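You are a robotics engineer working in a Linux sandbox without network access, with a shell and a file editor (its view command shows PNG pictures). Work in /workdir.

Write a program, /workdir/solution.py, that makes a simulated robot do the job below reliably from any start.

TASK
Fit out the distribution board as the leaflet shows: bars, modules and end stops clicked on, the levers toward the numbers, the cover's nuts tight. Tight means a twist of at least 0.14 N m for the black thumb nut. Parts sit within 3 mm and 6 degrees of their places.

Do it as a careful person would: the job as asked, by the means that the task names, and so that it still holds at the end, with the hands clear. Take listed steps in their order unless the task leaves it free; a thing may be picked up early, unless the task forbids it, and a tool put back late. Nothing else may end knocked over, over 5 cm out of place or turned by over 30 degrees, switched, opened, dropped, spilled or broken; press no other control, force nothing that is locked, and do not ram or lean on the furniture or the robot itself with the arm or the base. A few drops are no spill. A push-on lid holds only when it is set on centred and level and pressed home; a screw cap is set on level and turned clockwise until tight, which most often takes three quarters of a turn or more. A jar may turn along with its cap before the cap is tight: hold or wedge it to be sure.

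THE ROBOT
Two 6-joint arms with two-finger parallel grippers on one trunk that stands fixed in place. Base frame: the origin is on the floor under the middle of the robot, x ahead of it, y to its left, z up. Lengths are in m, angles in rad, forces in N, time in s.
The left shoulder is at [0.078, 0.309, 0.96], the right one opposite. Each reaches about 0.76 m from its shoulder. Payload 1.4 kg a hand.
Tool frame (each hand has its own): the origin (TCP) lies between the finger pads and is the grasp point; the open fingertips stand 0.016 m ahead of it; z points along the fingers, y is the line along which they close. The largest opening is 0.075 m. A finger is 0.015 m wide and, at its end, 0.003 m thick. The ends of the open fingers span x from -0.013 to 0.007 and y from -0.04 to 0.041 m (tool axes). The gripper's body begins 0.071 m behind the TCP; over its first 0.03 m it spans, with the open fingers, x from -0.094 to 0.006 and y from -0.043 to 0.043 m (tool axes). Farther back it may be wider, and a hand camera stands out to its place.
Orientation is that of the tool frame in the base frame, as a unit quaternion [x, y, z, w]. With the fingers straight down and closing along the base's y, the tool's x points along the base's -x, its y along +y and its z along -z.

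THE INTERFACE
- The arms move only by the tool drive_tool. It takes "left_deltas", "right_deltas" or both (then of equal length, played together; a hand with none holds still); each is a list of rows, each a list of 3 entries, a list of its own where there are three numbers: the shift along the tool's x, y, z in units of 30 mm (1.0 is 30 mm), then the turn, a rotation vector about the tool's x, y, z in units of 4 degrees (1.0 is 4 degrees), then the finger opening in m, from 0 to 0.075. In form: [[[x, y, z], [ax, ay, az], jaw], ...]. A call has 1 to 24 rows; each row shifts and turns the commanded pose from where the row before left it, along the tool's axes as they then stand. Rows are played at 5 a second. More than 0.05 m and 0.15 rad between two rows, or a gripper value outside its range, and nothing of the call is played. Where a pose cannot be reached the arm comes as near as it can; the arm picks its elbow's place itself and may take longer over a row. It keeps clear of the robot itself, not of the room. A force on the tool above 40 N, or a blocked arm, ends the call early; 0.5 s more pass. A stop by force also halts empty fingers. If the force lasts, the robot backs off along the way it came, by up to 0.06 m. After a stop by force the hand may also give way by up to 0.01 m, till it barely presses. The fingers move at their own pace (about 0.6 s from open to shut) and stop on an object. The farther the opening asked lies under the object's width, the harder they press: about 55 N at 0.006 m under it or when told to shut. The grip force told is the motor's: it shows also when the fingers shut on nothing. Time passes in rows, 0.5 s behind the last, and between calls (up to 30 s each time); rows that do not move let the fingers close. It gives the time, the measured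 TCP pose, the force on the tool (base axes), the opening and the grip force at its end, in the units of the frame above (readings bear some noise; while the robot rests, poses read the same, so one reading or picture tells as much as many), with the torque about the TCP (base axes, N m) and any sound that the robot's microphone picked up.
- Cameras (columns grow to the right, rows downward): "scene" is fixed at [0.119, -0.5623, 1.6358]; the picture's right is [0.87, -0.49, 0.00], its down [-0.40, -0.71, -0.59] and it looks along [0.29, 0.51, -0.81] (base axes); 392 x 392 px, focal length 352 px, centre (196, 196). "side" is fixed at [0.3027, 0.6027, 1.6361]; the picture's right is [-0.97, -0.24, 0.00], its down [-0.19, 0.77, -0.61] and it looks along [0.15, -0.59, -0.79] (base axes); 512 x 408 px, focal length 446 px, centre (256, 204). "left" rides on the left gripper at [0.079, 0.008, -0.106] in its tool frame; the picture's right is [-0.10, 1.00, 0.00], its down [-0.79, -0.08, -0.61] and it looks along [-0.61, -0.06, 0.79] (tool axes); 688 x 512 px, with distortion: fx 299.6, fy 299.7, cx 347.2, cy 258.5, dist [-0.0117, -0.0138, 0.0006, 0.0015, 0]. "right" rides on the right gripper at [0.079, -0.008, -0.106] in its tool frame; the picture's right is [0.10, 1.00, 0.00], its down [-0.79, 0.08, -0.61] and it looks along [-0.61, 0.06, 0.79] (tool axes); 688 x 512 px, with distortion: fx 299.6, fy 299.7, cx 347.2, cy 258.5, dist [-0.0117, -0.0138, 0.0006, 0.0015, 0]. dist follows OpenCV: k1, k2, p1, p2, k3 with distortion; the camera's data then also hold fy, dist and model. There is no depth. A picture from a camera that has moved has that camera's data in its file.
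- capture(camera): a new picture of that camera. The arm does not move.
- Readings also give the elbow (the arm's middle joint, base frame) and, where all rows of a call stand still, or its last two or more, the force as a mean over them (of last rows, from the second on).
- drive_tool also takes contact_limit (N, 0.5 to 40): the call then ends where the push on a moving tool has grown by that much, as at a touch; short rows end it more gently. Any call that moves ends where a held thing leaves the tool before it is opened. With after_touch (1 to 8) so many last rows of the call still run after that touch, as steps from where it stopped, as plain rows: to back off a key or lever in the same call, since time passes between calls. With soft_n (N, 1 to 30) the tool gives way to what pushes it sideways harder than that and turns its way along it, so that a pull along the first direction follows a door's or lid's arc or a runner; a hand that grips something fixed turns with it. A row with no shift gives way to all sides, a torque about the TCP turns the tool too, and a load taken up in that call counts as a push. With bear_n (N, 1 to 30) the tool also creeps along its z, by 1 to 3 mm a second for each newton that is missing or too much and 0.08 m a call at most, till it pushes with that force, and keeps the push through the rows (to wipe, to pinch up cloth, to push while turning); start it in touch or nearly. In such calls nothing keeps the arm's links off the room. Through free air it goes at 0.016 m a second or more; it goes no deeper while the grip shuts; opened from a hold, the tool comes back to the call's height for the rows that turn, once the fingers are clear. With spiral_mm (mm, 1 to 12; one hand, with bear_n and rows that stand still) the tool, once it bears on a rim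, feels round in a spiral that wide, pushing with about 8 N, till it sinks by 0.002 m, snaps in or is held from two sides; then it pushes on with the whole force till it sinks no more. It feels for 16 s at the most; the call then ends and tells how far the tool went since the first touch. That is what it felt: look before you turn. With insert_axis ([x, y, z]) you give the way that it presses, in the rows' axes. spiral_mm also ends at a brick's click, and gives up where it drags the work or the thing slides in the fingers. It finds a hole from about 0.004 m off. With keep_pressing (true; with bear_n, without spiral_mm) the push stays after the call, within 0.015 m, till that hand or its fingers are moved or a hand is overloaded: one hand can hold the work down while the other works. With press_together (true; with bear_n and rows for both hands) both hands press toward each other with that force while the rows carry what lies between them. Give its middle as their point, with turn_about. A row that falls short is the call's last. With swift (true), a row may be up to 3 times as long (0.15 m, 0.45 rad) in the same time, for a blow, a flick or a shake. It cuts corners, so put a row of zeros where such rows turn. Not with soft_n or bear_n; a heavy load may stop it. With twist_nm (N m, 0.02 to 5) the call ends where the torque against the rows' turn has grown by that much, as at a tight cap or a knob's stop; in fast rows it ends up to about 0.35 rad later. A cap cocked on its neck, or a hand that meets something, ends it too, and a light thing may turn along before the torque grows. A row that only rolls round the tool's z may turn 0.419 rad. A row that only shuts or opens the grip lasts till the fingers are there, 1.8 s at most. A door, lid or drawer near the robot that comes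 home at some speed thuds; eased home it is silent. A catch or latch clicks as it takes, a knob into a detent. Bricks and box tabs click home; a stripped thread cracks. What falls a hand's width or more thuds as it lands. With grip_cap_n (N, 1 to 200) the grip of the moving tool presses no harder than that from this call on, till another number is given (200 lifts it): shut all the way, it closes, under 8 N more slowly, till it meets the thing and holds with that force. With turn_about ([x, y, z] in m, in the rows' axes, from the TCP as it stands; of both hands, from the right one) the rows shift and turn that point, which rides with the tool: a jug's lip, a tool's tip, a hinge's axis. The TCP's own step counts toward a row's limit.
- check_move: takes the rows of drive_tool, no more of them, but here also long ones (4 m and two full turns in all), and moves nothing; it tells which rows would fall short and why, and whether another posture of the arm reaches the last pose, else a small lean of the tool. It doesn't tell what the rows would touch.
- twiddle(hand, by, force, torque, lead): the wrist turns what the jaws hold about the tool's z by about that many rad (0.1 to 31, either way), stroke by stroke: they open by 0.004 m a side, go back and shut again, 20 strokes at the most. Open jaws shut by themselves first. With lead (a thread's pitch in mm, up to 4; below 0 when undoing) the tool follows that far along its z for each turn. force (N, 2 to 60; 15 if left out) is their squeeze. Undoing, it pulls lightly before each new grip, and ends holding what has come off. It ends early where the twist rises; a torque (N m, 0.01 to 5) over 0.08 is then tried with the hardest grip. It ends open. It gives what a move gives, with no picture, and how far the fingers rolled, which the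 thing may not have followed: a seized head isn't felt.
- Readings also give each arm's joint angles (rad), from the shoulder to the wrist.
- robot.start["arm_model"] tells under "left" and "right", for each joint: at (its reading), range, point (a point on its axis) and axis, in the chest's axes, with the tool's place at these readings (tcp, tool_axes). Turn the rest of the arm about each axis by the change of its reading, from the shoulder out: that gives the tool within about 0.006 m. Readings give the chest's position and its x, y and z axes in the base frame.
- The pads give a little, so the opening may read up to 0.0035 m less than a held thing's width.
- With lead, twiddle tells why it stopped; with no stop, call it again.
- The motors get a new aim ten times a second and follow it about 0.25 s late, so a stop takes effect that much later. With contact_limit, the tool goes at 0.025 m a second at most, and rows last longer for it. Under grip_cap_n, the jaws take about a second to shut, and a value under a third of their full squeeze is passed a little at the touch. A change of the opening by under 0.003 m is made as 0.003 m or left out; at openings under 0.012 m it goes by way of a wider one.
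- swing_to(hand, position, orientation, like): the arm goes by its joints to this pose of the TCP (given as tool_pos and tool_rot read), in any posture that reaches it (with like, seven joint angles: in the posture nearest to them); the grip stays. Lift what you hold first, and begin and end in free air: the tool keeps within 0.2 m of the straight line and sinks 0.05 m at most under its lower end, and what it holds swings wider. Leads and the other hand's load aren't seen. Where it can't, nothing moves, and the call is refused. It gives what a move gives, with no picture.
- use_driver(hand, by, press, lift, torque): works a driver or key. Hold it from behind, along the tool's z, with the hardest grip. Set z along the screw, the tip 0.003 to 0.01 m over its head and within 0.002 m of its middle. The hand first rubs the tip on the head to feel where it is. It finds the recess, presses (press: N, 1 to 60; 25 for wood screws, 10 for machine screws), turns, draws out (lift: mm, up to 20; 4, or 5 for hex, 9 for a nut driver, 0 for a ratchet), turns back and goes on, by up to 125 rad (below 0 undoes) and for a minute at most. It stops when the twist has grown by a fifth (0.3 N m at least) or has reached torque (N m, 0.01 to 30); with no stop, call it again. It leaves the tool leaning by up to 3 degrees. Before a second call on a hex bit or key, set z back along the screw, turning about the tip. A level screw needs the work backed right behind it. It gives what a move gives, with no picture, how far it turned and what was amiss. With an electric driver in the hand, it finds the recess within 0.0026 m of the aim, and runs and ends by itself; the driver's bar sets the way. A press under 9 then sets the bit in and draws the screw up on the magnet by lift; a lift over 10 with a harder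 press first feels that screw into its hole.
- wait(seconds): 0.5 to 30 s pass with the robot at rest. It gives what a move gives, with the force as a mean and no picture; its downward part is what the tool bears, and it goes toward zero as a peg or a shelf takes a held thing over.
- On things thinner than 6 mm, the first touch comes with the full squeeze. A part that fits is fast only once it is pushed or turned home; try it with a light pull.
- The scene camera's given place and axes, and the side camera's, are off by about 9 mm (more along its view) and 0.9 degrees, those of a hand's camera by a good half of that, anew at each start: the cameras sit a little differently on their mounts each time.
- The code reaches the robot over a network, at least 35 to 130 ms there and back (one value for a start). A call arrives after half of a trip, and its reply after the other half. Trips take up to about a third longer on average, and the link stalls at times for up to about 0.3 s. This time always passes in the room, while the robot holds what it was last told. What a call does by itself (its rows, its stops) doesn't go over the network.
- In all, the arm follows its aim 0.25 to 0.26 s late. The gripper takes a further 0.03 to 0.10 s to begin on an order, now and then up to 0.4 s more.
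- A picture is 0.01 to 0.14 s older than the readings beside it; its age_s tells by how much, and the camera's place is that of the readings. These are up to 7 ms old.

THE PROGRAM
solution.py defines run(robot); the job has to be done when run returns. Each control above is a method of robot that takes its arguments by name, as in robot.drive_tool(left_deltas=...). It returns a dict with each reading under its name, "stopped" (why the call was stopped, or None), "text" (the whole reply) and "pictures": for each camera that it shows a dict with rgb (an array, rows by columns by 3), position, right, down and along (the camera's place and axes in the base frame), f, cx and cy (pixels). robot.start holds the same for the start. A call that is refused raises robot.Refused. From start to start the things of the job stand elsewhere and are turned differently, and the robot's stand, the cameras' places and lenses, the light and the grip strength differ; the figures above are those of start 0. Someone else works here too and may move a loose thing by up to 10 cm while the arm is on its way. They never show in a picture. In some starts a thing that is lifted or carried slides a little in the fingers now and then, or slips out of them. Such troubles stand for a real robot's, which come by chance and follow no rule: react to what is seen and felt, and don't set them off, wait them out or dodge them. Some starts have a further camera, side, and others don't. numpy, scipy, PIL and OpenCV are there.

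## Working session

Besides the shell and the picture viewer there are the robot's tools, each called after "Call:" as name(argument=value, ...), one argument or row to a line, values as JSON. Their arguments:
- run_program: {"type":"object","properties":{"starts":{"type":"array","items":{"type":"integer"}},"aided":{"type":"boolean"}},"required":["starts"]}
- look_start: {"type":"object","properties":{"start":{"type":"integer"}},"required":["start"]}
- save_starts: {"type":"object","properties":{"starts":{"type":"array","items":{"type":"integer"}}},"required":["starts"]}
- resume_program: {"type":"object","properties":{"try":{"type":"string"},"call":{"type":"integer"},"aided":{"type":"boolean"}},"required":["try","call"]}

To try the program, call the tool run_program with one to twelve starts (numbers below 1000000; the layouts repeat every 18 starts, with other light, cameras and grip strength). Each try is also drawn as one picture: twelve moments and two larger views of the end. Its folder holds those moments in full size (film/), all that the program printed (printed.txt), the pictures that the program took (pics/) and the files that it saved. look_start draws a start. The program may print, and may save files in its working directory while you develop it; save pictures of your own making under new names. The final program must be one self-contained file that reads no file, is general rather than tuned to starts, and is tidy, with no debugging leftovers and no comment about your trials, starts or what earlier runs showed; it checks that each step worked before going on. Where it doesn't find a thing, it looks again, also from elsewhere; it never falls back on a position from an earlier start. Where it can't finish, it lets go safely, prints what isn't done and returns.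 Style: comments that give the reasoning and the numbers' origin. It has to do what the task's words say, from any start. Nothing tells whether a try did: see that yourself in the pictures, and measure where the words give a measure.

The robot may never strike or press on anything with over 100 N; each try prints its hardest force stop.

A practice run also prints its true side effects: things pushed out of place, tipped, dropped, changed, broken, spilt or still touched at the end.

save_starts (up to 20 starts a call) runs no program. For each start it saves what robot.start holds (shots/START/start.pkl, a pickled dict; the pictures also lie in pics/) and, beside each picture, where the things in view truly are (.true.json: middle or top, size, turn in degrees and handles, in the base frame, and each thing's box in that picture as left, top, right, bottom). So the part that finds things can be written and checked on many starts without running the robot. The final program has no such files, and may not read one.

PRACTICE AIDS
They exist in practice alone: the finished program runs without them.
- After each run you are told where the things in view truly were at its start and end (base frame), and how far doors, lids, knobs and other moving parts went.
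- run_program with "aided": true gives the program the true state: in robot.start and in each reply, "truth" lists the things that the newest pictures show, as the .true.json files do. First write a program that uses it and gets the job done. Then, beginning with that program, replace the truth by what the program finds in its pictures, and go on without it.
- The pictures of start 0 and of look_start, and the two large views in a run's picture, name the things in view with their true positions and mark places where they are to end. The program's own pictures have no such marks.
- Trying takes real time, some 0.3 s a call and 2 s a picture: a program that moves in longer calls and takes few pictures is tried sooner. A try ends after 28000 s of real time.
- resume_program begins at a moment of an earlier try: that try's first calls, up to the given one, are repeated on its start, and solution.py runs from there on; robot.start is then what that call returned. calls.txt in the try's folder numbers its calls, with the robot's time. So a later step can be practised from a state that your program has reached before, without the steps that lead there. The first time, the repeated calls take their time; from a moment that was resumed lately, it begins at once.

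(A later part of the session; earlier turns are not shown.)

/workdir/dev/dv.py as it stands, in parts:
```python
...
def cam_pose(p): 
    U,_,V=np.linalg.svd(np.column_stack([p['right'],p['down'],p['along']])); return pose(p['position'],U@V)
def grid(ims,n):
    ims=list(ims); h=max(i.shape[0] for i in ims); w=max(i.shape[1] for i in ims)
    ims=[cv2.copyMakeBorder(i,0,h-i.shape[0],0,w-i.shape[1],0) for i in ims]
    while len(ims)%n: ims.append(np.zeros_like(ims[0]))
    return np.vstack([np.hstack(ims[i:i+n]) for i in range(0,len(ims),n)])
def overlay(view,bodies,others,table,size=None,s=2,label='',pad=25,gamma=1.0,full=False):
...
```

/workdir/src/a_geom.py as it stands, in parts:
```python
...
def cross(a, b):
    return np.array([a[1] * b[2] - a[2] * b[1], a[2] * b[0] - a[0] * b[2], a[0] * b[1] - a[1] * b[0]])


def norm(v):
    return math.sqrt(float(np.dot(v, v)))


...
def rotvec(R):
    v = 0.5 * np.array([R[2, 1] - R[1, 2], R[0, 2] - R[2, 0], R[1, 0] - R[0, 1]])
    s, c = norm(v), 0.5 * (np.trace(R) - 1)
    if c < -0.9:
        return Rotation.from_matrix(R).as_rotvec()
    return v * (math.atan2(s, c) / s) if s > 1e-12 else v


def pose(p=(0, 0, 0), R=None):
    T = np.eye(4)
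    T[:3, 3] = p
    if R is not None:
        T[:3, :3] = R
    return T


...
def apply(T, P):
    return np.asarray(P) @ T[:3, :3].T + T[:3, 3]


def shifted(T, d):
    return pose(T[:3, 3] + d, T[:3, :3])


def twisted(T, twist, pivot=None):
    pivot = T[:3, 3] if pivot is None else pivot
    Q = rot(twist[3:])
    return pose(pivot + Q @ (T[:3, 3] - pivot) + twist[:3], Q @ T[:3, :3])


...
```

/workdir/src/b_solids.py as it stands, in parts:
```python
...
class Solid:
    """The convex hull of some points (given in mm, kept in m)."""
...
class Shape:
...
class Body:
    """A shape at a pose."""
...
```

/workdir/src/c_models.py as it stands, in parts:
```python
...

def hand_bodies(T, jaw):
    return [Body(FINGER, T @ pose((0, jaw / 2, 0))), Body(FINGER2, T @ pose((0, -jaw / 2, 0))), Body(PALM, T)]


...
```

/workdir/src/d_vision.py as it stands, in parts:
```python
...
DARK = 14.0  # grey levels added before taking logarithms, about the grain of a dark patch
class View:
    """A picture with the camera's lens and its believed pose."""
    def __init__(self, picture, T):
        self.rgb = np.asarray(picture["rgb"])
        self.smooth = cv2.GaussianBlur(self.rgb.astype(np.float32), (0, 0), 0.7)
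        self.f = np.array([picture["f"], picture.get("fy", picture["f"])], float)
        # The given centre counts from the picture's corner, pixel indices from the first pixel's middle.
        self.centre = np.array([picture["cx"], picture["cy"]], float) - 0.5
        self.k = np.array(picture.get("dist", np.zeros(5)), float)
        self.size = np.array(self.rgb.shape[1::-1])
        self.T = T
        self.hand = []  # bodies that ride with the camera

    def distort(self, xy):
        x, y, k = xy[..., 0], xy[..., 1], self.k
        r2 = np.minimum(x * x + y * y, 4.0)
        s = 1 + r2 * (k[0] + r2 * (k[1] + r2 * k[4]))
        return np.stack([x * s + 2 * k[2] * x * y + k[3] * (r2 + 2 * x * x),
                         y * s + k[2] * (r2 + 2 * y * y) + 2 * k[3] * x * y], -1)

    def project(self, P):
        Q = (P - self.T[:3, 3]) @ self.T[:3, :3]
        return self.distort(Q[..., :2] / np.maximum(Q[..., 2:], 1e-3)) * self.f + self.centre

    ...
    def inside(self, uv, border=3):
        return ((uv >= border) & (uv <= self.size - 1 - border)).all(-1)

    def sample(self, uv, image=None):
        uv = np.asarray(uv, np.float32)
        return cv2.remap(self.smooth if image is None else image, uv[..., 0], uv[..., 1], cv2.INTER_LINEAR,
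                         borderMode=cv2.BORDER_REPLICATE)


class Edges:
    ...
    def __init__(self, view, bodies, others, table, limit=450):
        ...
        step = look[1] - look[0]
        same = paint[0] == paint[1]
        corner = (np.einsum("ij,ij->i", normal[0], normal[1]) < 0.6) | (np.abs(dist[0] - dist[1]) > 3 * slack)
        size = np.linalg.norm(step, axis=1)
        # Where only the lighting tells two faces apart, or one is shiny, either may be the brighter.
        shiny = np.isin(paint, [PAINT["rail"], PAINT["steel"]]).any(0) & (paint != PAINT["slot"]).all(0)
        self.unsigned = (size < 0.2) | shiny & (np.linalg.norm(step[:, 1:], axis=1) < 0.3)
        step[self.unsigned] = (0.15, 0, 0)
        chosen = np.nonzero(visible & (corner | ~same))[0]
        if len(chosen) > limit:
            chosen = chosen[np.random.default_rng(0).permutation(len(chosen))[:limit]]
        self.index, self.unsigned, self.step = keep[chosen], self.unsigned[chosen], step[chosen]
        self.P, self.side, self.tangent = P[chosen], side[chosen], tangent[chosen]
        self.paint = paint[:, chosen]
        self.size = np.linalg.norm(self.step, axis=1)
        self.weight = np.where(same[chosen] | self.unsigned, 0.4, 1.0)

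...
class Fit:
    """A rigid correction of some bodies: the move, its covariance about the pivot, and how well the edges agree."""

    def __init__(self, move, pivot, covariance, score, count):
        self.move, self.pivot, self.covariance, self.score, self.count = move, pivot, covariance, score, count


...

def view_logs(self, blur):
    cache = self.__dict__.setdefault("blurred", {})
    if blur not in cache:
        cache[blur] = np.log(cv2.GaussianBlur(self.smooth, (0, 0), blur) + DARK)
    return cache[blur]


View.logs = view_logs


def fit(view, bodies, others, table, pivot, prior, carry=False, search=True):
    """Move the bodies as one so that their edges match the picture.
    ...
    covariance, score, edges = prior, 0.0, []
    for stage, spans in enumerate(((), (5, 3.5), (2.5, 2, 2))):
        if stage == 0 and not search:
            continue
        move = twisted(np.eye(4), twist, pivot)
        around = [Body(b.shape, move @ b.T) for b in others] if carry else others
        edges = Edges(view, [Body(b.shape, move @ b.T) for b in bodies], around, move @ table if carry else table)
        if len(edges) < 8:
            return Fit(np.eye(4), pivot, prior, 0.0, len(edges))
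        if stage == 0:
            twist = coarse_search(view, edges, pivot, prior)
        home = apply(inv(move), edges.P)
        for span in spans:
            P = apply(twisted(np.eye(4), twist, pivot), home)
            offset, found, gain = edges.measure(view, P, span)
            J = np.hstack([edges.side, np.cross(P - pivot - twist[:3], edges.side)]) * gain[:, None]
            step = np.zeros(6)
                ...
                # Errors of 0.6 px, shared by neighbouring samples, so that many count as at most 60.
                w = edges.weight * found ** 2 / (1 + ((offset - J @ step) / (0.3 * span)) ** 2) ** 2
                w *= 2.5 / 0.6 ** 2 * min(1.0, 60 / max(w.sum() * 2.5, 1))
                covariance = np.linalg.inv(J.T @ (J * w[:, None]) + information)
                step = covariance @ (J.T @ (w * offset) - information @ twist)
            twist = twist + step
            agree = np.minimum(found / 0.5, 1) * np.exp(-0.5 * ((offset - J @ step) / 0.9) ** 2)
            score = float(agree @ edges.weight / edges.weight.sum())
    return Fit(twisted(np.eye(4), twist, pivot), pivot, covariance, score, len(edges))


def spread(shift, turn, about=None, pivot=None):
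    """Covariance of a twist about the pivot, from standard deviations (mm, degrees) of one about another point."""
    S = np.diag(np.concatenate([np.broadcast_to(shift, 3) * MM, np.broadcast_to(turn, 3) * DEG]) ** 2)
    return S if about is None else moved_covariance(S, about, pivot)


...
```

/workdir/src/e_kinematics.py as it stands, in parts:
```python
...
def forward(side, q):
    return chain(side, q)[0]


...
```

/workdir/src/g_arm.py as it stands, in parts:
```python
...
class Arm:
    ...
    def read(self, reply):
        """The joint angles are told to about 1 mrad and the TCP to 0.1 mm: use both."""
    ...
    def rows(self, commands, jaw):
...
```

View /workdir/tmp/a.png

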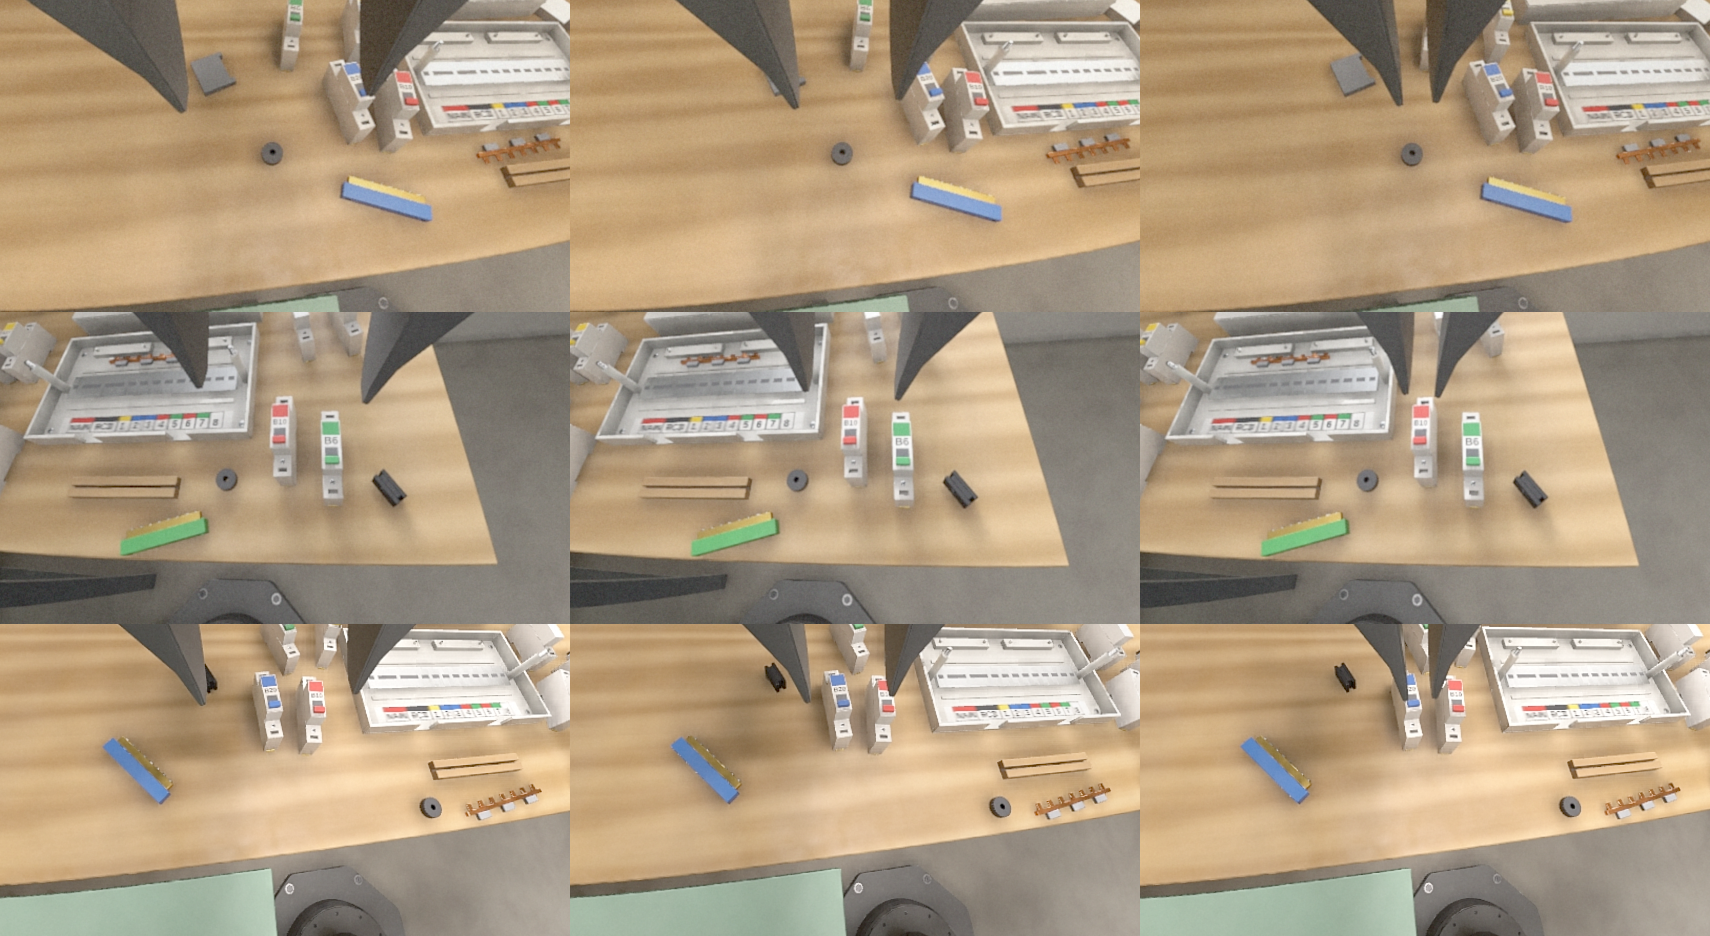

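```bash
cd /workdir && cat > tmp/fing.py <<'E'
exec(open('dev/dv.py').read())
items=[];keys=[]
for s in range(10):
    log=pickle.load(open(glob.glob(f'runs/01[12]_start{s}/log.pkl')[0],'rb'))
    for h,side in(('left',1),('right',-1)):
        es=[e for e in log if e['h']==h]
        for e in es[:3]+es[4:5]:
            pic=dict(e['pic']); pic['rgb']=cv2.imdecode(pic['png'],1)
            M=inv(forward(side,e['q']))@cam_pose(pic)
            v=View(pic,M); v.g=cv2.GaussianBlur(v.rgb.astype('f4').mean(2),(0,0),0.7); v.smooth=None
            items.append((len(keys),v,e['w'],M))
        keys.append((s,h))
print(items[0][3],items[4][3])
# levels: z, xb, xf, t_front, t_back
lev=np.array([[17,-7,5,3,3],[8,-13,6,4.5,3],[-2,-22,6.5,6.5,3],[-14,-34,7,9,4],[-28,-50,7,13,6],[-44,-70,7,20,10],[-58,-94,7,25,15]],float)
def corners(lev,s,w):
    C=np.zeros((len(lev),4,3)); D=np.zeros((len(lev),4,3,lev.size))
    for k,(z,xb,xf,tf,tb) in enumerate(lev):
        C[k]=[(xf,0,z),(xf,s*tf,z),(xb,s*tb,z),(xb,0,z)]
        D[k,:,2,5*k]=1; D[k,2:,0,5*k+1]=1; D[k,:2,0,5*k+2]=1; D[k,1,1,5*k+3]=s; D[k,2,1,5*k+4]=s
    return C*MM+[0,s*w/2,0],D*MM
tw=np.zeros((len(keys),6)); l0=lev.copy(); gap=0
def outline(v,lev,s,w):
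    C,D=corners(lev,s,w); hulls=[];out=[]
    for k in range(len(lev)-1):
        c=C[k:k+2].reshape(8,3); uv=v.project(c).astype('f4'); idx=cv2.convexHull(uv,returnPoints=False)[:,0]; hulls.append((c,D[k:k+2].reshape(8,3,-1),uv,idx))
    for k,(c,d,uv,idx) in enumerate(hulls):
        for a,b in zip(idx,np.roll(idx,-1)):
            L=norm(uv[b]-uv[a]); n=int(L/4+.5)
            t=(uv[b]-uv[a])/max(L,1e-6); nn=np.array([t[1],-t[0]])
            if nn@(uv[a]-uv.mean(0))<0: nn=-nn
            if k==len(hulls)-1 and a>=4 and b>=4: continue
            for f in (np.arange(n)+.5)/max(n,1):
                u=uv[a]+f*(uv[b]-uv[a])+nn*0.5
                if any(cv2.pointPolygonTest(h[2][h[3]],(float(u[0]),float(u[1])),False)>=0 for j,h in enumerate(hulls) if j!=k): continue
                out.append((c[a]+f*(c[b]-c[a]),d[a]+f*(d[b]-d[a]),nn))
    return map(np.array,zip(*out))
for it,span in enumerate((16,12,8,5,4,3,2.5,2.5)):
    N=lev.size+1+tw.size; rows=[];res=[];ws=[]
    for k,v,w,M in items:
        v.T=twisted(M,tw[k])
        for s in(1,-1):
            P,D,nn=outline(v,lev,s,w+gap*MM); uv=v.project(P); ok=v.inside(uv,6); P,D,nn,uv=P[ok],D[ok],nn[ok],uv[ok]
            off=np.arange(-span-1,span+1.01,.25); g=v.sample(uv[:,None]+off[:,None]*nn[:,None],v.g)
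            d=(g[:,8:]-g[:,:-8])*(g[:,:-8]<110); j=np.clip(d.argmax(1),1,d.shape[1]-2); r=np.arange(len(j))
            den=d[r,j-1]-2*d[r,j]+d[r,j+1]; o=off[4:-4][j]+np.clip(0.125*(d[r,j-1]-d[r,j+1])/np.minimum(den,-1e-3),-.25,.25)
            G=np.stack([np.einsum('ij,ij->i',v.project(P+1e-4*e)-uv,nn)/1e-4 for e in np.eye(3)],1)
            J=np.zeros((len(P),N)); J[:,:lev.size]=np.einsum('ij,ijk->ik',G,D); J[:,lev.size]=G[:,1]*s/2*MM
            J[:,lev.size+1+6*k:][:,:6]=-np.hstack([G,np.cross(P-v.T[:3,3],G)])
            rows.append(J.astype('f4'));res.append(o);ws.append((d[r,j]>25)*0.2)
    J=np.vstack(rows).astype(float);r=np.concatenate(res);w0=np.concatenate(ws)
    pr=np.r_[np.tile([1/.3**2,1/10**2,1/2**2,1/4**2,1/1**2],len(lev)),1/1.0**2,np.tile([1/(3*MM)**2]*3+[1/(.4*DEG)**2]*3,len(keys))]; pr[0]=1/2**2
    x=np.r_[(lev-l0).ravel(),gap,tw.ravel()]; st=np.zeros(N)
    for _ in range(5):
        w=w0/(1+((r-J@st)/(0.3*span))**2)**2; st=np.linalg.solve(J.T@(J*w[:,None])+np.diag(pr),J.T@(w*r)-pr*x)
    x+=st; lev=l0+x[:lev.size].reshape(-1,5); gap=x[lev.size]; tw=x[lev.size+1:].reshape(-1,6)
    print(span,'median res',np.median(np.abs(r-J@st)[w0>0]),gap)
print(lev); print(np.c_[tw[:,:3]*1e3,tw[:,3:]/DEG]); print(tw.mean(0)*[1e3,1e3,1e3,57,57,57],tw.std(0)*[1e3,1e3,1e3,57,57,57])
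ims=[]
for k,v,w,M in [items[i] for i in(8,9,10,20,21,22)]:
    v.T=twisted(M,tw[k]); im=cv2.resize((255*(v.rgb[:260,120:570,::-1]/255.)**.6).astype('u1'),None,fx=1.3,fy=1.3)
    for s in(1,-1):
        P,D,nn=outline(v,lev,s,w+gap*MM)
        for u in v.project(P): cv2.circle(im,tuple((((u-[120,0]+.5)*1.3-.5)*16).astype(int)),12,(255,0,255),-1,cv2.LINE_AA,4)
    ims.append(im[::-1,::-1])
cv2.imwrite('tmp/a.png',grid(ims,3)); pickle.dump((lev,gap,dict(zip(keys,tw))),open('tmp/fing.pkl','wb'))
E
time python tmp/fing.py
```

```text
[[-0.097 -0.788 -0.608  0.08 ]
 [ 0.995 -0.077 -0.06   0.008]
 [ 0.001 -0.611  0.792 -0.106]
 [ 0.     0.     0.     1.   ]] [[ 0.098 -0.787 -0.609  0.08 ]
 [ 0.995  0.077  0.06  -0.008]
 [-0.    -0.611  0.791 -0.105]
 [ 0.     0.     0.     1.   ]]
16 median res 0.8466068456765212 1.1192913109566545
12 median res 0.6687576690412422 1.2268549992181432
8 median res 0.5537363698854672 1.3074644582061004
5 median res 0.49841605284990154 1.197763034062857
4 median res 0.47599778618700567 1.1333144098658292
3 median res 0.45131239939682344 1.0561964034819455
2.5 median res 0.4306426591855296 0.9914433828297684
2.5 median res 0.4323688753676981 0.9391218235404852
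[[ 17.379  -5.297   5.641   2.507   3.   ]
 [  8.049 -14.484   6.689   3.635   3.   ]
 [ -2.    -21.701   6.175   5.576   3.   ]
 [-13.849 -28.279   6.947   7.799   4.   ]
 [-28.028 -37.022   6.607  14.195   6.   ]
 [-44.107 -50.231   6.503  21.109  10.   ]
 [-57.999 -93.501   8.171  24.515  15.   ]]
[[ -6.794   1.463   0.462  -0.27   -0.301   0.19 ]
 [  0.239   1.182  -1.17    0.019   0.088  -0.175]
 [-13.014  -3.237  10.267  -0.023  -0.136  -0.011]
 [ -2.164   1.966  -2.061   0.087  -0.302  -0.225]
 [ -1.988  -1.074   4.014  -0.05    0.21   -0.212]
 [  0.623   1.613   2.207   0.704   0.117  -0.329]
 [  3.693   3.271  -2.461  -0.553   0.029  -0.292]
 [  0.578   0.59   -5.038   0.03   -0.062  -0.284]
 [  3.761   3.56   -4.203  -0.016   0.042  -0.524]
 [  3.864   4.577   0.629  -0.313   0.003   0.24 ]
 [  9.382   1.33   -4.054   0.427   0.212  -0.069]
 [ -9.635   2.583   0.39    0.132   0.15    0.186]
 [ -0.018  -2.343   4.836  -0.371  -0.02   -0.021]
 [ -1.066  -3.701   2.668  -0.049   0.117   0.673]
 [  6.687  -3.136  -7.959   0.081   0.045   0.117]
 [  6.17    1.477  -1.891  -0.117   0.175   0.027]
 [  0.709  -6.781  -3.982   0.299  -0.321   0.638]
 [  0.735  -0.111  -2.578  -0.31    0.019   0.128]
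 [ -1.487  -8.309   2.97    0.662  -0.099   0.07 ]
 [ -6.602   2.936  -0.465  -0.097  -0.218   0.062]]
[-0.316 -0.107 -0.371  0.014 -0.012  0.009] [5.372 3.387 4.028 0.312 0.164 0.291]
real	0m10.580s
user	0m11.719s
sys	0m0.420s
```

View /workdir/tmp/a.png

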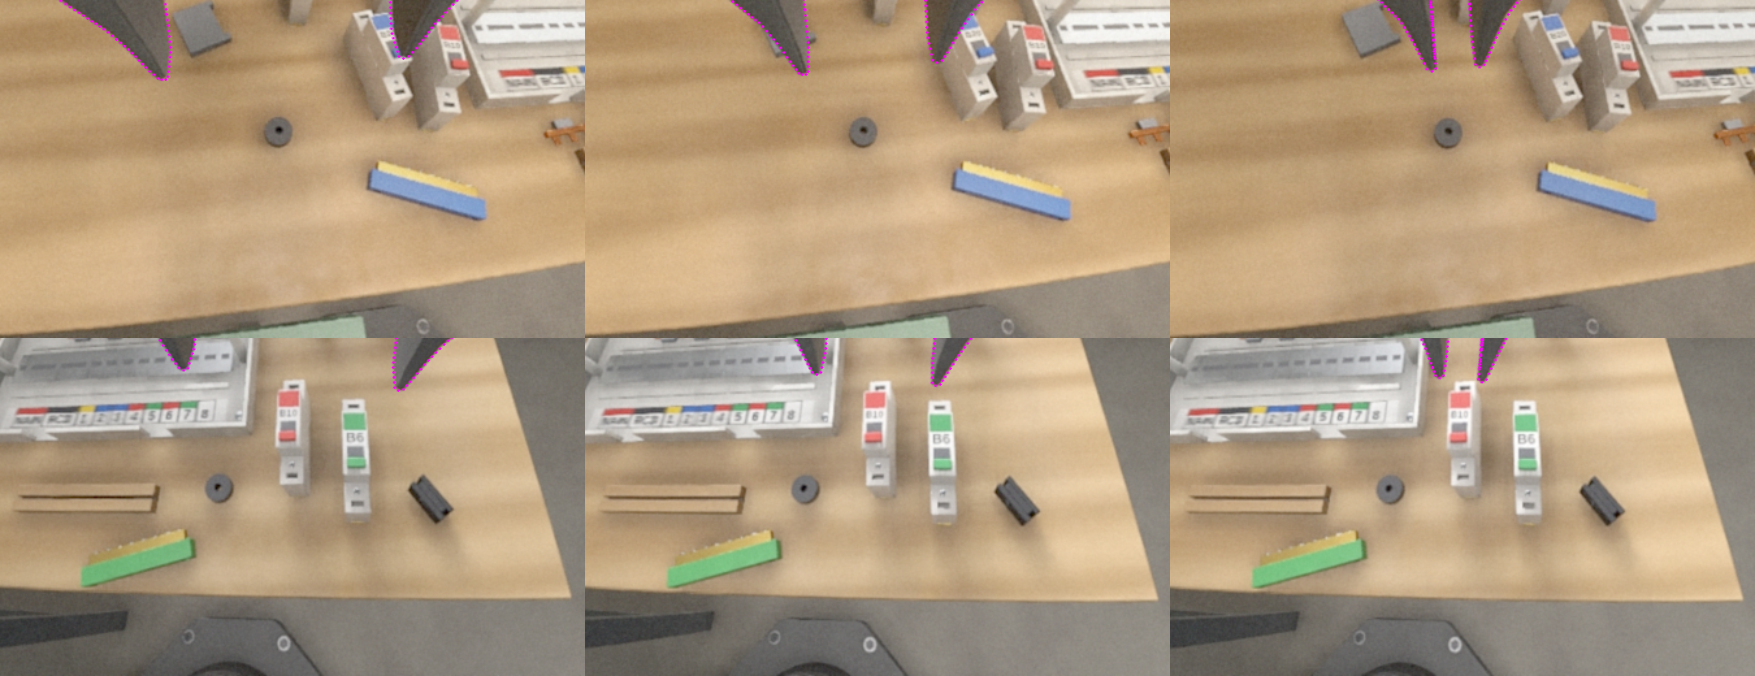

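```bash
cd /workdir && cat tmp/scene0.py; cat runs/011_start0/calls.txt | head -8; python - <<'E'
import json
for t in json.load(open('shots/0/pics/000_side.true.json')) if True else []: print(t)
E
```

```text
exec(open('tmp/multi.py').read().split("if __name__")[0])
def up(sh,x,y,yaw): return Body(sh,lay(sh,(x,y),rz((yaw+90)*DEG)))
M=make_module
known=[up(M(18,'yellow'),.575,.161,-102),up(M(18,'blue'),.343,.208,-68),up(M(18,'blue'),.594,-.281,-103),up(M(18,'red'),.461,-.242,-87),up(M(18,'green'),.472,.216,-72),up(M(18,'red'),.443,.141,-90),up(M(18,'green'),.424,-.332,-103),
 up(ENTRY,.532,.367,145),up(ENTRY,.541,-.219,108),up(NUT,.381,.091,0),up(COVER,.676,-.035,-90),Body(BASE,pose((.483,-.038,.74)))]
known.append(Body(STOP,lay(STOP,(.691,.212),rz(228*DEG)@rx(-90*DEG))))
def locate(n,bodies=known):
    v=mk(L[n]); tab=pose((0,0,.74)); piv=np.array(L[n]['T']); mv=np.eye(4)
    for sg in (1,0.3):
        f=fit(v,bodies,[],tab,piv,spread(9*sg,2.5*sg),carry=True); v.T=inv(f.move)@v.T
        for b in v.hand: b.T=inv(f.move)@b.T
        mv=f.move@mv
    return v,f,mv
if __name__=='__main__':
  tab=pose((0,0,.74)); V={}
  for n in L:
    v,f,mv=locate(n); V[n]=v; piv=np.array(L[n]['T']); print(n,L[n]['h'],round(f.score,2),f.count,np.round((apply(mv,piv)-piv)*1e3,1),np.round(rotvec(mv[:3,:3])/DEG,1),'sd',np.round(np.sqrt(np.diag(f.covariance))[:3]*1e3,1))
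  pickle.dump({n:V[n].T for n in V},open('tmp/camT.pkl','wb'))
  cv=known[10]; refit_planes(COVER,[(V[n],cv.T,[]) for n in ('cover','holdL','holdR','rcd','stop2')],tab,fixed=[(0,X),(0,Y)],iters=6,sig=2)
  ims=[overlay(V[n],known,[],tab,s=1,full=True,label=n) for n in ('cover','rest2','gbar','gbar2','bus2','bar2')]
  cv2.imwrite('tmp/a.png',grid(ims,3))
1 2.2 s drive_tool
2 2.4 s capture
3 2.5 s capture
4 4.0 s drive_tool
5 4.1 s capture
6 4.2 s capture
7 6.1 s drive_tool
8 6.2 s capture
time_s
things
```

View /workdir/start0/pics/000_side.png

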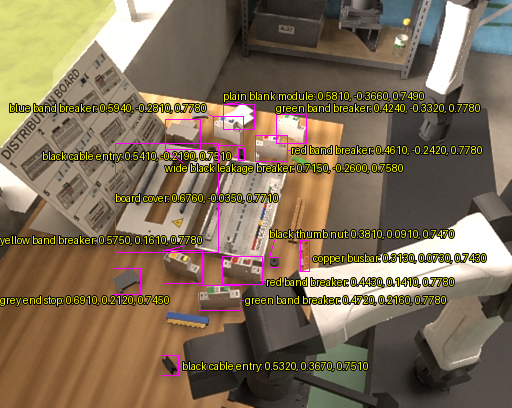

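```bash
cd /workdir && python - <<'E'
s=open('src/c_models.py').read()
s=s[:s.index("def hand_bodies")]
s+='''# A finger in slices: z, its back and front in x, and its thickness (tool frame, from its outline in the hand's camera).
FINGER_SLICES = ((16.5, -5, 6, 2.5), (7, -14.2, 7, 3.6), (-3, -21.4, 6.5, 5.6), (-15, -28, 7.2, 7.8),
                 (-29, -36.7, 7, 14.2), (-45, -50, 7, 21), (-59, -93, 8, 24.5))


def make_finger(s, paint, pad=0.0):
    rings = [[(x, s * y, z + pad) for x in (back - pad, front + pad) for y in (0.45 - pad, 0.45 + thick + pad)]
             for z, back, front, thick in FINGER_SLICES]
    return Shape([Solid(a + b, paint) for a, b in zip(rings, rings[1:])], 2.5)


def make_palm(side):
    """The gripper's body, the wrist and the camera, whose own front is left out so as not to block its view."""
    lens = pose((79, 8 * side, -106), ry(-37.5 * DEG))
    camera = apply(lens, [(x, y, z) for x in (-22, 22) for y in (-23, 23) for z in (-14, -30)])
    return Shape([box((-95, 8), (-46, 46), (-101, -69), "unknown"), box((-95, -50), (-62, 62), (-69, -47), "unknown"),
                  rod(-44, 0, 35, (-205, -101), "unknown", 8), Solid(camera, "unknown"),
                  box((-15, 62), (-20, 20), (-140, -122), "unknown")], 7.0)


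FINGERS = [make_finger(s, "finger") for s in (1, -1)]
FINGER_MASKS = [make_finger(s, "unknown", 0.8) for s in (1, -1)]
PALMS = {side: make_palm(side) for side in (1, -1)}


def fingers_at(shapes, T, jaw):
    return [Body(shape, T @ pose((0, s * jaw / 2, 0))) for s, shape in zip((1, -1), shapes)]
'''
open('src/c_models.py','w').write(s)
s=open('src/d_vision.py').read()
s=s.replace('''def view_logs(self, blur):
    cache = self.__dict__.setdefault("blurred", {})
    if blur not in cache:
        cache[blur] = np.log(cv2.GaussianBlur(self.smooth, (0, 0), blur) + DARK)
    return cache[blur]


View.logs = view_logs


''','')
s=s.replace('''        self.hand = []  # bodies that ride with the camera
''','''        self.hand = []  # bodies that ride with the camera
        self.blurred = {}

    def logs(self, blur):
        if blur not in self.blurred:
            self.blurred[blur] = np.log(cv2.GaussianBlur(self.smooth, (0, 0), blur) + DARK).astype(np.float32)
        return self.blurred[blur]
''')
s=s.replace('''    def __init__(self, move, pivot, covariance, score, count):
        self.move, self.pivot, self.covariance, self.score, self.count = move, pivot, covariance, score, count
''','''    def __init__(self, twist, pivot, covariance, score, count):
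        self.twist, self.move = twist, twisted(np.eye(4), twist, pivot)
        self.covariance, self.score, self.count = covariance, score, count
''')
s=s.replace("return Fit(np.eye(4), pivot, prior, 0.0, len(edges))","return Fit(np.zeros(6), pivot, prior, 0.0, len(edges))")
s=s.replace("return Fit(twisted(np.eye(4), twist, pivot), pivot, covariance, score, len(edges))","return Fit(twist, pivot, covariance, score, len(edges))")
open('src/d_vision.py','w').write(s)
E
cat > tmp/t.py <<'E'
exec(open('dev/dv.py').read())
lev,gap,ref=pickle.load(open('tmp/fing.pkl','rb'))
def find_mount(mount,shots):
    """shots: (picture, jaw)"""
    along=mount[:3,2]; pivot=mount[:3,3]
    prior=spread(4.5,0.4); prior[:3,:3]+=np.outer(along,along)*(6*MM)**2
    far=pose((0,0,0.6),DOWN)
    guess=mount
    for rnd in range(2):
        cov=prior; T=guess; sc=[]
        for picture,jaw in shots:
            f=fit(View(picture,T),fingers_at(FINGERS,np.eye(4),jaw),[],far,pivot,cov+spread(0.1,0.01),search=rnd==0)
            T=inv(f.move)@T; cov=f.covariance; sc.append(round(f.score,2))
        guess=pose(T[:3,3],mount[:3,:3]) if rnd==0 else T
    return T,sc
for s in range(10):
    log=pickle.load(open(glob.glob(f'runs/01[12]_start{s}/log.pkl')[0],'rb'))
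    for h,side in(('left',1),('right',-1)):
        es=[e for e in log if e['h']==h][:3]
        for e in es: e['pic']['rgb']=cv2.imdecode(e['pic']['png'],1)
        M=inv(forward(side,es[0]['q']))@cam_pose(es[0]['pic']); t=time.time()
        T,sc=find_mount(M,[(e['pic'],e['w']) for e in es])
        R=twisted(M,ref[s,h]); R=shifted(R,[.3*MM,0,-.9*MM])
        print(s,h,sc,'tip diff',(T@inv(R))[:3,3]*1e3,'rot',rotvec(T[:3,:3]@R[:3,:3].T)/DEG,'%.1f'%(time.time()-t))
E
python tmp/t.py
```

```text
0 left [0.45, 0.42, 0.35] tip diff [-0.155 -0.093  0.326] rot [-0.032 -0.125  0.046] 0.2
0 right [0.45, 0.41, 0.4] tip diff [ 0.105  0.061 -0.006] rot [ 0.02   0.076 -0.007] 0.1
1 left [0.45, 0.43, 0.38] tip diff [-0.353 -0.107  1.284] rot [-0.042  0.004 -0.007] 0.2
1 right [0.45, 0.4, 0.39] tip diff [ 0.016 -0.109 -0.322] rot [ 0.073 -0.197 -0.003] 0.1
2 left [0.46, 0.43, 0.35] tip diff [-0.172 -0.036  0.47 ] rot [-0.075  0.041  0.037] 0.1
2 right [0.46, 0.41, 0.38] tip diff [0.015 0.313 0.017] rot [ 0.123 -0.031  0.268] 0.1
3 left [0.49, 0.45, 0.36] tip diff [-0.146  0.181  0.515] rot [-0.001 -0.023  0.35 ] 0.1
3 right [0.44, 0.41, 0.4] tip diff [-0.045 -0.091  0.216] rot [0.135 0.222 0.092] 0.1
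4 left [0.48, 0.46, 0.36] tip diff [-0.022  0.26  -0.344] rot [ 0.047 -0.056  0.33 ] 0.1
4 right [0.45, 0.4, 0.36] tip diff [-0.105  0.124 -0.029] rot [ 0.114 -0.192  0.201] 0.1
5 left [0.45, 0.42, 0.35] tip diff [ 0.666 -0.317 -1.837] rot [ 0.085 -0.129 -0.22 ] 0.1
5 right [0.44, 0.41, 0.39] tip diff [0.123 0.073 0.007] rot [0.034 0.145 0.029] 0.1
6 left [0.46, 0.41, 0.37] tip diff [-0.237  0.202  0.763] rot [-0.075 -0.073  0.197] 0.1
6 right [0.43, 0.42, 0.4] tip diff [-0.675 -0.612  1.437] rot [ 0.023 -0.032 -0.781] 0.1
7 left [0.45, 0.47, 0.38] tip diff [ 1.02   0.096 -1.89 ] rot [-0.226 -0.266  0.211] 0.1
7 right [0.45, 0.4, 0.38] tip diff [-0.009  0.076 -0.519] rot [-0.029  0.048  0.135] 0.1
8 left [0.48, 0.46, 0.39] tip diff [ 0.156 -0.204 -0.63 ] rot [-0.21  -0.444 -0.254] 0.1
8 right [0.48, 0.41, 0.37] tip diff [ 0.09   0.016 -0.142] rot [ 0.036 -0.081  0.101] 0.1
9 left [0.33, 0.35, 0.26] tip diff [-1.031  0.093  1.935] rot [-0.794 -0.869 -0.032] 0.1
9 right [0.46, 0.42, 0.39] tip diff [-0.253  0.083  0.612] rot [ 0.029 -0.109  0.116] 0.1
```

```bash
cd /workdir && python - <<'E'
s=open('src/d_vision.py').read()
s=s.replace('''        chosen = np.nonzero(visible & (corner | ~same))[0]
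''','''        chosen = np.nonzero(visible & (~same | corner & (paint[0] != PAINT["finger"])))[0]
''')
open('src/d_vision.py','w').write(s)
E
sed -i "s/return T,sc/return T,sc+[np.sqrt(along@cov[:3,:3]@along).round(4)*1e3]/" tmp/t.py; python tmp/t.py
```

```text
0 left [0.49, 0.47, 0.37, np.float64(0.2)] tip diff [-0.152 -0.092  0.324] rot [-0.054 -0.139 -0.002] 0.1
0 right [0.49, 0.46, 0.43, np.float64(0.2)] tip diff [0.087 0.063 0.012] rot [ 0.017  0.054 -0.022] 0.1
1 left [0.48, 0.48, 0.44, np.float64(0.2)] tip diff [-0.397 -0.101  1.452] rot [-0.204 -0.055 -0.257] 0.1
1 right [0.48, 0.45, 0.42, np.float64(0.2)] tip diff [-0.056 -0.087 -0.171] rot [ 0.044 -0.185 -0.048] 0.1
2 left [0.51, 0.47, 0.38, np.float64(0.2)] tip diff [-0.159 -0.03   0.402] rot [-0.088 -0.009  0.017] 0.1
2 right [0.49, 0.47, 0.4, np.float64(0.2)] tip diff [0.007 0.34  0.082] rot [ 0.166 -0.051  0.36 ] 0.1
3 left [0.54, 0.5, 0.38, np.float64(0.2)] tip diff [-0.132  0.182  0.488] rot [-0.024 -0.039  0.287] 0.1
3 right [0.48, 0.46, 0.42, np.float64(0.2)] tip diff [-0.009 -0.087  0.024] rot [ 0.098  0.163 -0.018] 0.1
4 left [0.52, 0.52, 0.38, np.float64(0.2)] tip diff [-0.038  0.263 -0.308] rot [ 0.043 -0.067  0.309] 0.1
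4 right [0.51, 0.46, 0.41, np.float64(0.2)] tip diff [-0.075  0.117 -0.178] rot [ 0.112 -0.287  0.173] 0.1
5 left [0.48, 0.48, 0.37, np.float64(0.2)] tip diff [ 0.636 -0.321 -1.753] rot [ 0.077 -0.108 -0.266] 0.1
5 right [0.48, 0.47, 0.42, np.float64(0.2)] tip diff [0.105 0.074 0.052] rot [0.037 0.141 0.061] 0.1
6 left [0.51, 0.47, 0.4, np.float64(0.2)] tip diff [-0.247  0.206  0.788] rot [-0.067 -0.068  0.194] 0.1
6 right [0.46, 0.46, 0.42, np.float64(0.2)] tip diff [-0.668 -0.621  1.478] rot [ 0.111 -0.057 -0.59 ] 0.1
7 left [0.5, 0.54, 0.43, np.float64(0.2)] tip diff [ 1.019  0.085 -1.884] rot [-0.235 -0.272  0.179] 0.1
7 right [0.48, 0.45, 0.42, np.float64(0.2)] tip diff [-0.004  0.078 -0.553] rot [-0.026  0.016  0.148] 0.1
8 left [0.52, 0.5, 0.44, np.float64(0.2)] tip diff [ 0.183 -0.203 -0.716] rot [-0.169 -0.467 -0.189] 0.1
8 right [0.52, 0.47, 0.4, np.float64(0.2)] tip diff [ 0.05   0.028 -0.066] rot [ 0.005 -0.077  0.048] 0.1
9 left [0.5, 0.48, 0.4, np.float64(0.2)] tip diff [-0.297  0.047 -0.152] rot [-0.012 -0.252 -0.042] 0.1
9 right [0.5, 0.48, 0.42, np.float64(0.2)] tip diff [-0.27   0.089  0.641] rot [ 0.011 -0.115  0.101] 0.1
```

```bash
cd /workdir && cat >> tmp/t.py <<'E'
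ims=[overlay(View(e['pic'],T),fingers_at(FINGERS,np.eye(4),e['w']),[],pose((0,0,0.6),DOWN),s=1.2,gamma=.6,full=True) for e in es[::2]]
cv2.imwrite('tmp/a.png',grid(ims,2))
E
python tmp/t.py >/dev/null
```

```text
(no output)
```

View /workdir/tmp/a.png

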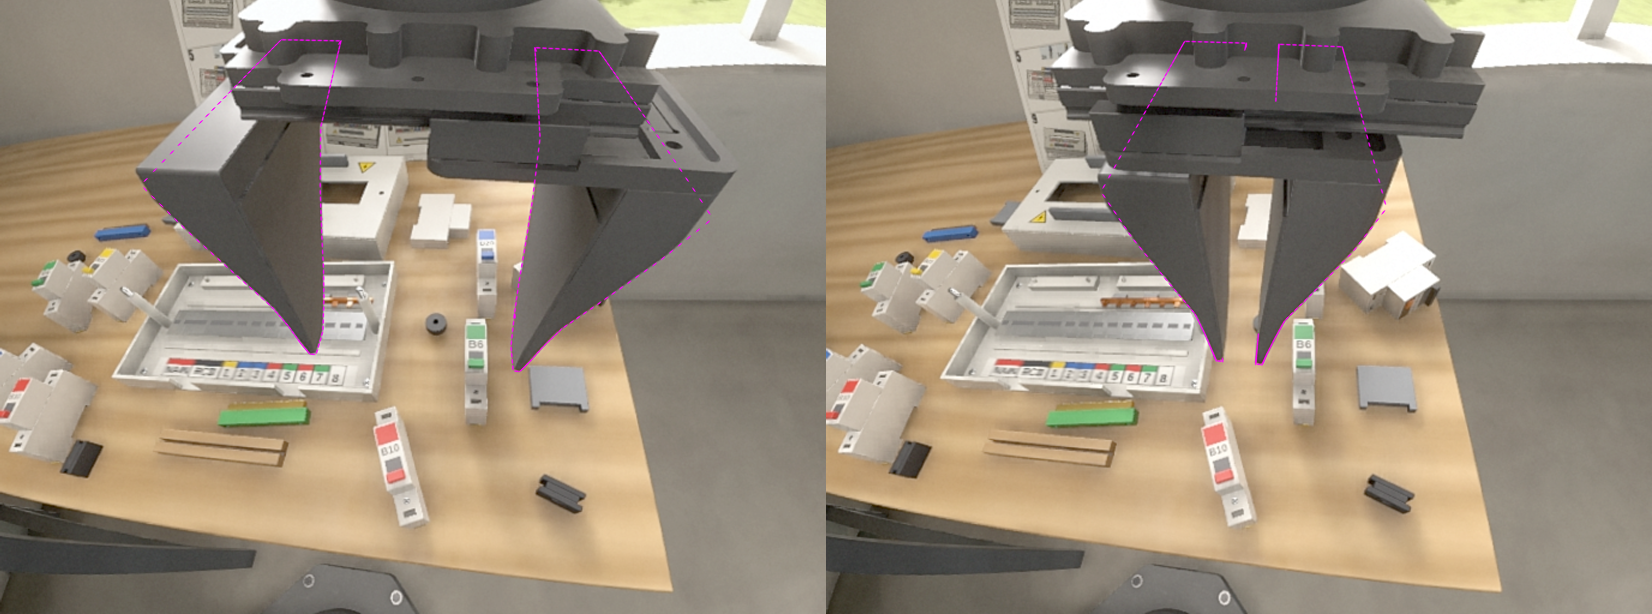

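```bash
cd /workdir && python - <<'E'
s=open('src/c_models.py').read()
s=s[:s.index("# A finger in slices")]
s+='''# A finger in slices: z, its back and front in x, and its thickness (tool frame, from its outline in the hand's camera).
FINGER_SLICES = ((16.5, -5, 6, 2.5), (7, -14.2, 7, 3.6), (-3, -21.4, 6.5, 5.6), (-15, -28, 7.2, 7.8),
                 (-29, -36.7, 7, 14.2), (-45, -50, 7, 21))


def make_finger(s, paint, pad=0.0):
    rings = [[(x, s * y, z + pad) for x in (back - pad, front + pad) for y in (0.45 - pad, 0.45 + thick + pad)]
             for z, back, front, thick in FINGER_SLICES]
    root = [(x, s * y, z) for x, z in ((9, -72), (9, -43), (-95, -46), (-95, -72)) for y in (-0.5, 26)]
    return Shape([Solid(a + b, paint) for a, b in zip(rings, rings[1:])] + [Solid(root, "unknown")], 2.5)


def make_palm(side):
    """The gripper's body, the wrist and the camera, whose own front is left out so as not to block its view."""
    lens = pose((79, 8 * side, -106), ry(-37.5 * DEG))
    camera = apply(lens, [(x, y, z) for x in (-22, 22) for y in (-23, 23) for z in (-14, -30)])
    return Shape([box((-95, 10), (-47, 47), (-101, -50), "unknown"), rod(-44, 0, 35, (-205, -101), "unknown", 8),
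                  Solid(camera, "unknown"), box((-15, 62), (-20, 20), (-140, -122), "unknown")], 7.0)


FINGERS = [make_finger(s, "finger") for s in (1, -1)]
FINGER_MASKS = [make_finger(s, "unknown", 0.8) for s in (1, -1)]
PALMS = {side: make_palm(side) for side in (1, -1)}


def fingers_at(shapes, T, jaw):
    return [Body(shape, T @ pose((0, s * jaw / 2, 0))) for s, shape in zip((1, -1), shapes)]
'''
open('src/c_models.py','w').write(s)
E
python tmp/t.py | head -8
cat > tmp/t2.py <<'E'
exec(open('dev/dv.py').read())
# colour statistics per start: median chroma of wood and bright things
for s in range(10):
    log=pickle.load(open(glob.glob(f'runs/01[12]_start{s}/log.pkl')[0],'rb'))
    out=[]
    for e in [e for e in log if e['tag']=='survey'][:2]:
        im=cv2.GaussianBlur(cv2.imdecode(e['pic']['png'],1).astype('f4'),(0,0),1)[::3,::3].reshape(-1,3)+6
        l=np.log(im); u=l[:,0]-l[:,1]; v=l[:,1]-l[:,2]; b=l.mean(1)
        wood=(u>.12)&(u<.5)&(v>.25)&(v<.8)&(b>4.3); wh=(b>np.percentile(b,97))
        out.append('wood %s u %.2f±%.2f v %.2f±%.2f b %.2f±%.2f| white %s'%(np.median(im[wood],0)-6,np.median(u[wood]),u[wood].std(),np.median(v[wood]),v[wood].std(),np.median(b[wood]),b[wood].std(),np.median(im[wh],0).round()-6))
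    print(s,*out,sep='\n  ')
E
python tmp/t2.py
```

```text
0 left [0.84, 0.87, 0.72, np.float64(0.2)] tip diff [-0.135 -0.082  0.261] rot [-0.075 -0.184  0.003] 0.1
0 right [0.84, 0.82, 0.85, np.float64(0.2)] tip diff [ 0.106  0.046 -0.053] rot [ 0.037  0.041 -0.034] 0.1
1 left [0.84, 0.78, 0.92, np.float64(0.2)] tip diff [-0.376 -0.087  1.33 ] rot [-0.237 -0.152 -0.232] 0.1
1 right [0.83, 0.83, 0.89, np.float64(0.2)] tip diff [-0.009 -0.102 -0.31 ] rot [ 0.047 -0.207 -0.07 ] 0.1
2 left [0.89, 0.89, 0.76, np.float64(0.2)] tip diff [-0.146 -0.019  0.335] rot [-0.084 -0.037  0.061] 0.1
2 right [0.83, 0.84, 0.87, np.float64(0.2)] tip diff [0.005 0.331 0.102] rot [ 0.212 -0.075  0.396] 0.1
3 left [0.9, 0.93, 0.76, np.float64(0.2)] tip diff [-0.14   0.195  0.482] rot [-0.04  -0.082  0.291] 0.1
3 right [0.89, 0.84, 0.91, np.float64(0.2)] tip diff [ 0.266 -0.138 -1.018] rot [ 0.126 -0.248 -0.126] 0.1
0
  wood [150.816 113.766  71.305] u 0.27±0.03 v 0.44±0.05 b 4.73±0.18| white [247. 246. 237.]
  wood [171.053 129.82   84.482] u 0.27±0.04 v 0.40±0.06 b 4.87±0.26| white [242. 243. 245.]
1
  wood [149.202 109.832  65.896] u 0.29±0.03 v 0.48±0.06 b 4.69±0.16| white [212. 207. 191.]
  wood [167.98  124.672  75.201] u 0.29±0.04 v 0.47±0.07 b 4.81±0.22| white [249. 249. 239.]
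2
  wood [134.043  98.526  64.124] u 0.29±0.03 v 0.40±0.05 b 4.61±0.20| white [236. 228. 224.]
  wood [158.78  123.136  83.655] u 0.23±0.03 v 0.36±0.05 b 4.82±0.24| white [230. 216. 211.]
3
  wood [175.412 131.969  78.891] u 0.27±0.03 v 0.49±0.06 b 4.85±0.23| white [254. 254. 251.]
  wood [209.119 161.102 101.996] u 0.25±0.04 v 0.43±0.06 b 5.06±0.27| white [255. 254. 254.]
4
  wood [177.304 137.786  86.065] u 0.24±0.03 v 0.45±0.06 b 4.90±0.22| white [254. 254. 253.]
  wood [210.895 160.4   103.345] u 0.26±0.04 v 0.41±0.07 b 5.06±0.23| white [254. 254. 252.]
5
  wood [175.878 131.123  81.73 ] u 0.28±0.04 v 0.44±0.06 b 4.87±0.21| white [253. 250. 243.]
  wood [206.578 154.956  99.989] u 0.27±0.05 v 0.40±0.07 b 5.03±0.24| white [254. 249. 246.]
6
  wood [121.399  91.818  60.855] u 0.26±0.03 v 0.39±0.05 b 4.54±0.22| white [254. 254. 254.]
  wood [168.696 134.256  88.742] u 0.22±0.04 v 0.38±0.07 b 4.89±0.31| white [254. 254. 250.]
7
  wood [150.65  106.025  63.613] u 0.33±0.04 v 0.49±0.06 b 4.67±0.22| white [254. 254. 251.]
  wood [175.289 125.553  76.828] u 0.32±0.04 v 0.46±0.07 b 4.83±0.24| white [254. 241. 226.]
8
  wood [139.993 101.592  62.18 ] u 0.30±0.03 v 0.46±0.06 b 4.63±0.17| white [253. 252. 228.]
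  wood [156.298 123.194  80.329] u 0.22±0.03 v 0.40±0.05 b 4.80±0.24| white [239. 245. 248.]
9
  wood [133.494  98.909  60.747] u 0.28±0.03 v 0.45±0.06 b 4.60±0.17| white [218. 217. 208.]
  wood [166.471 125.623  80.592] u 0.26±0.03 v 0.42±0.06 b 4.83±0.21| white [254. 254. 253.]
```

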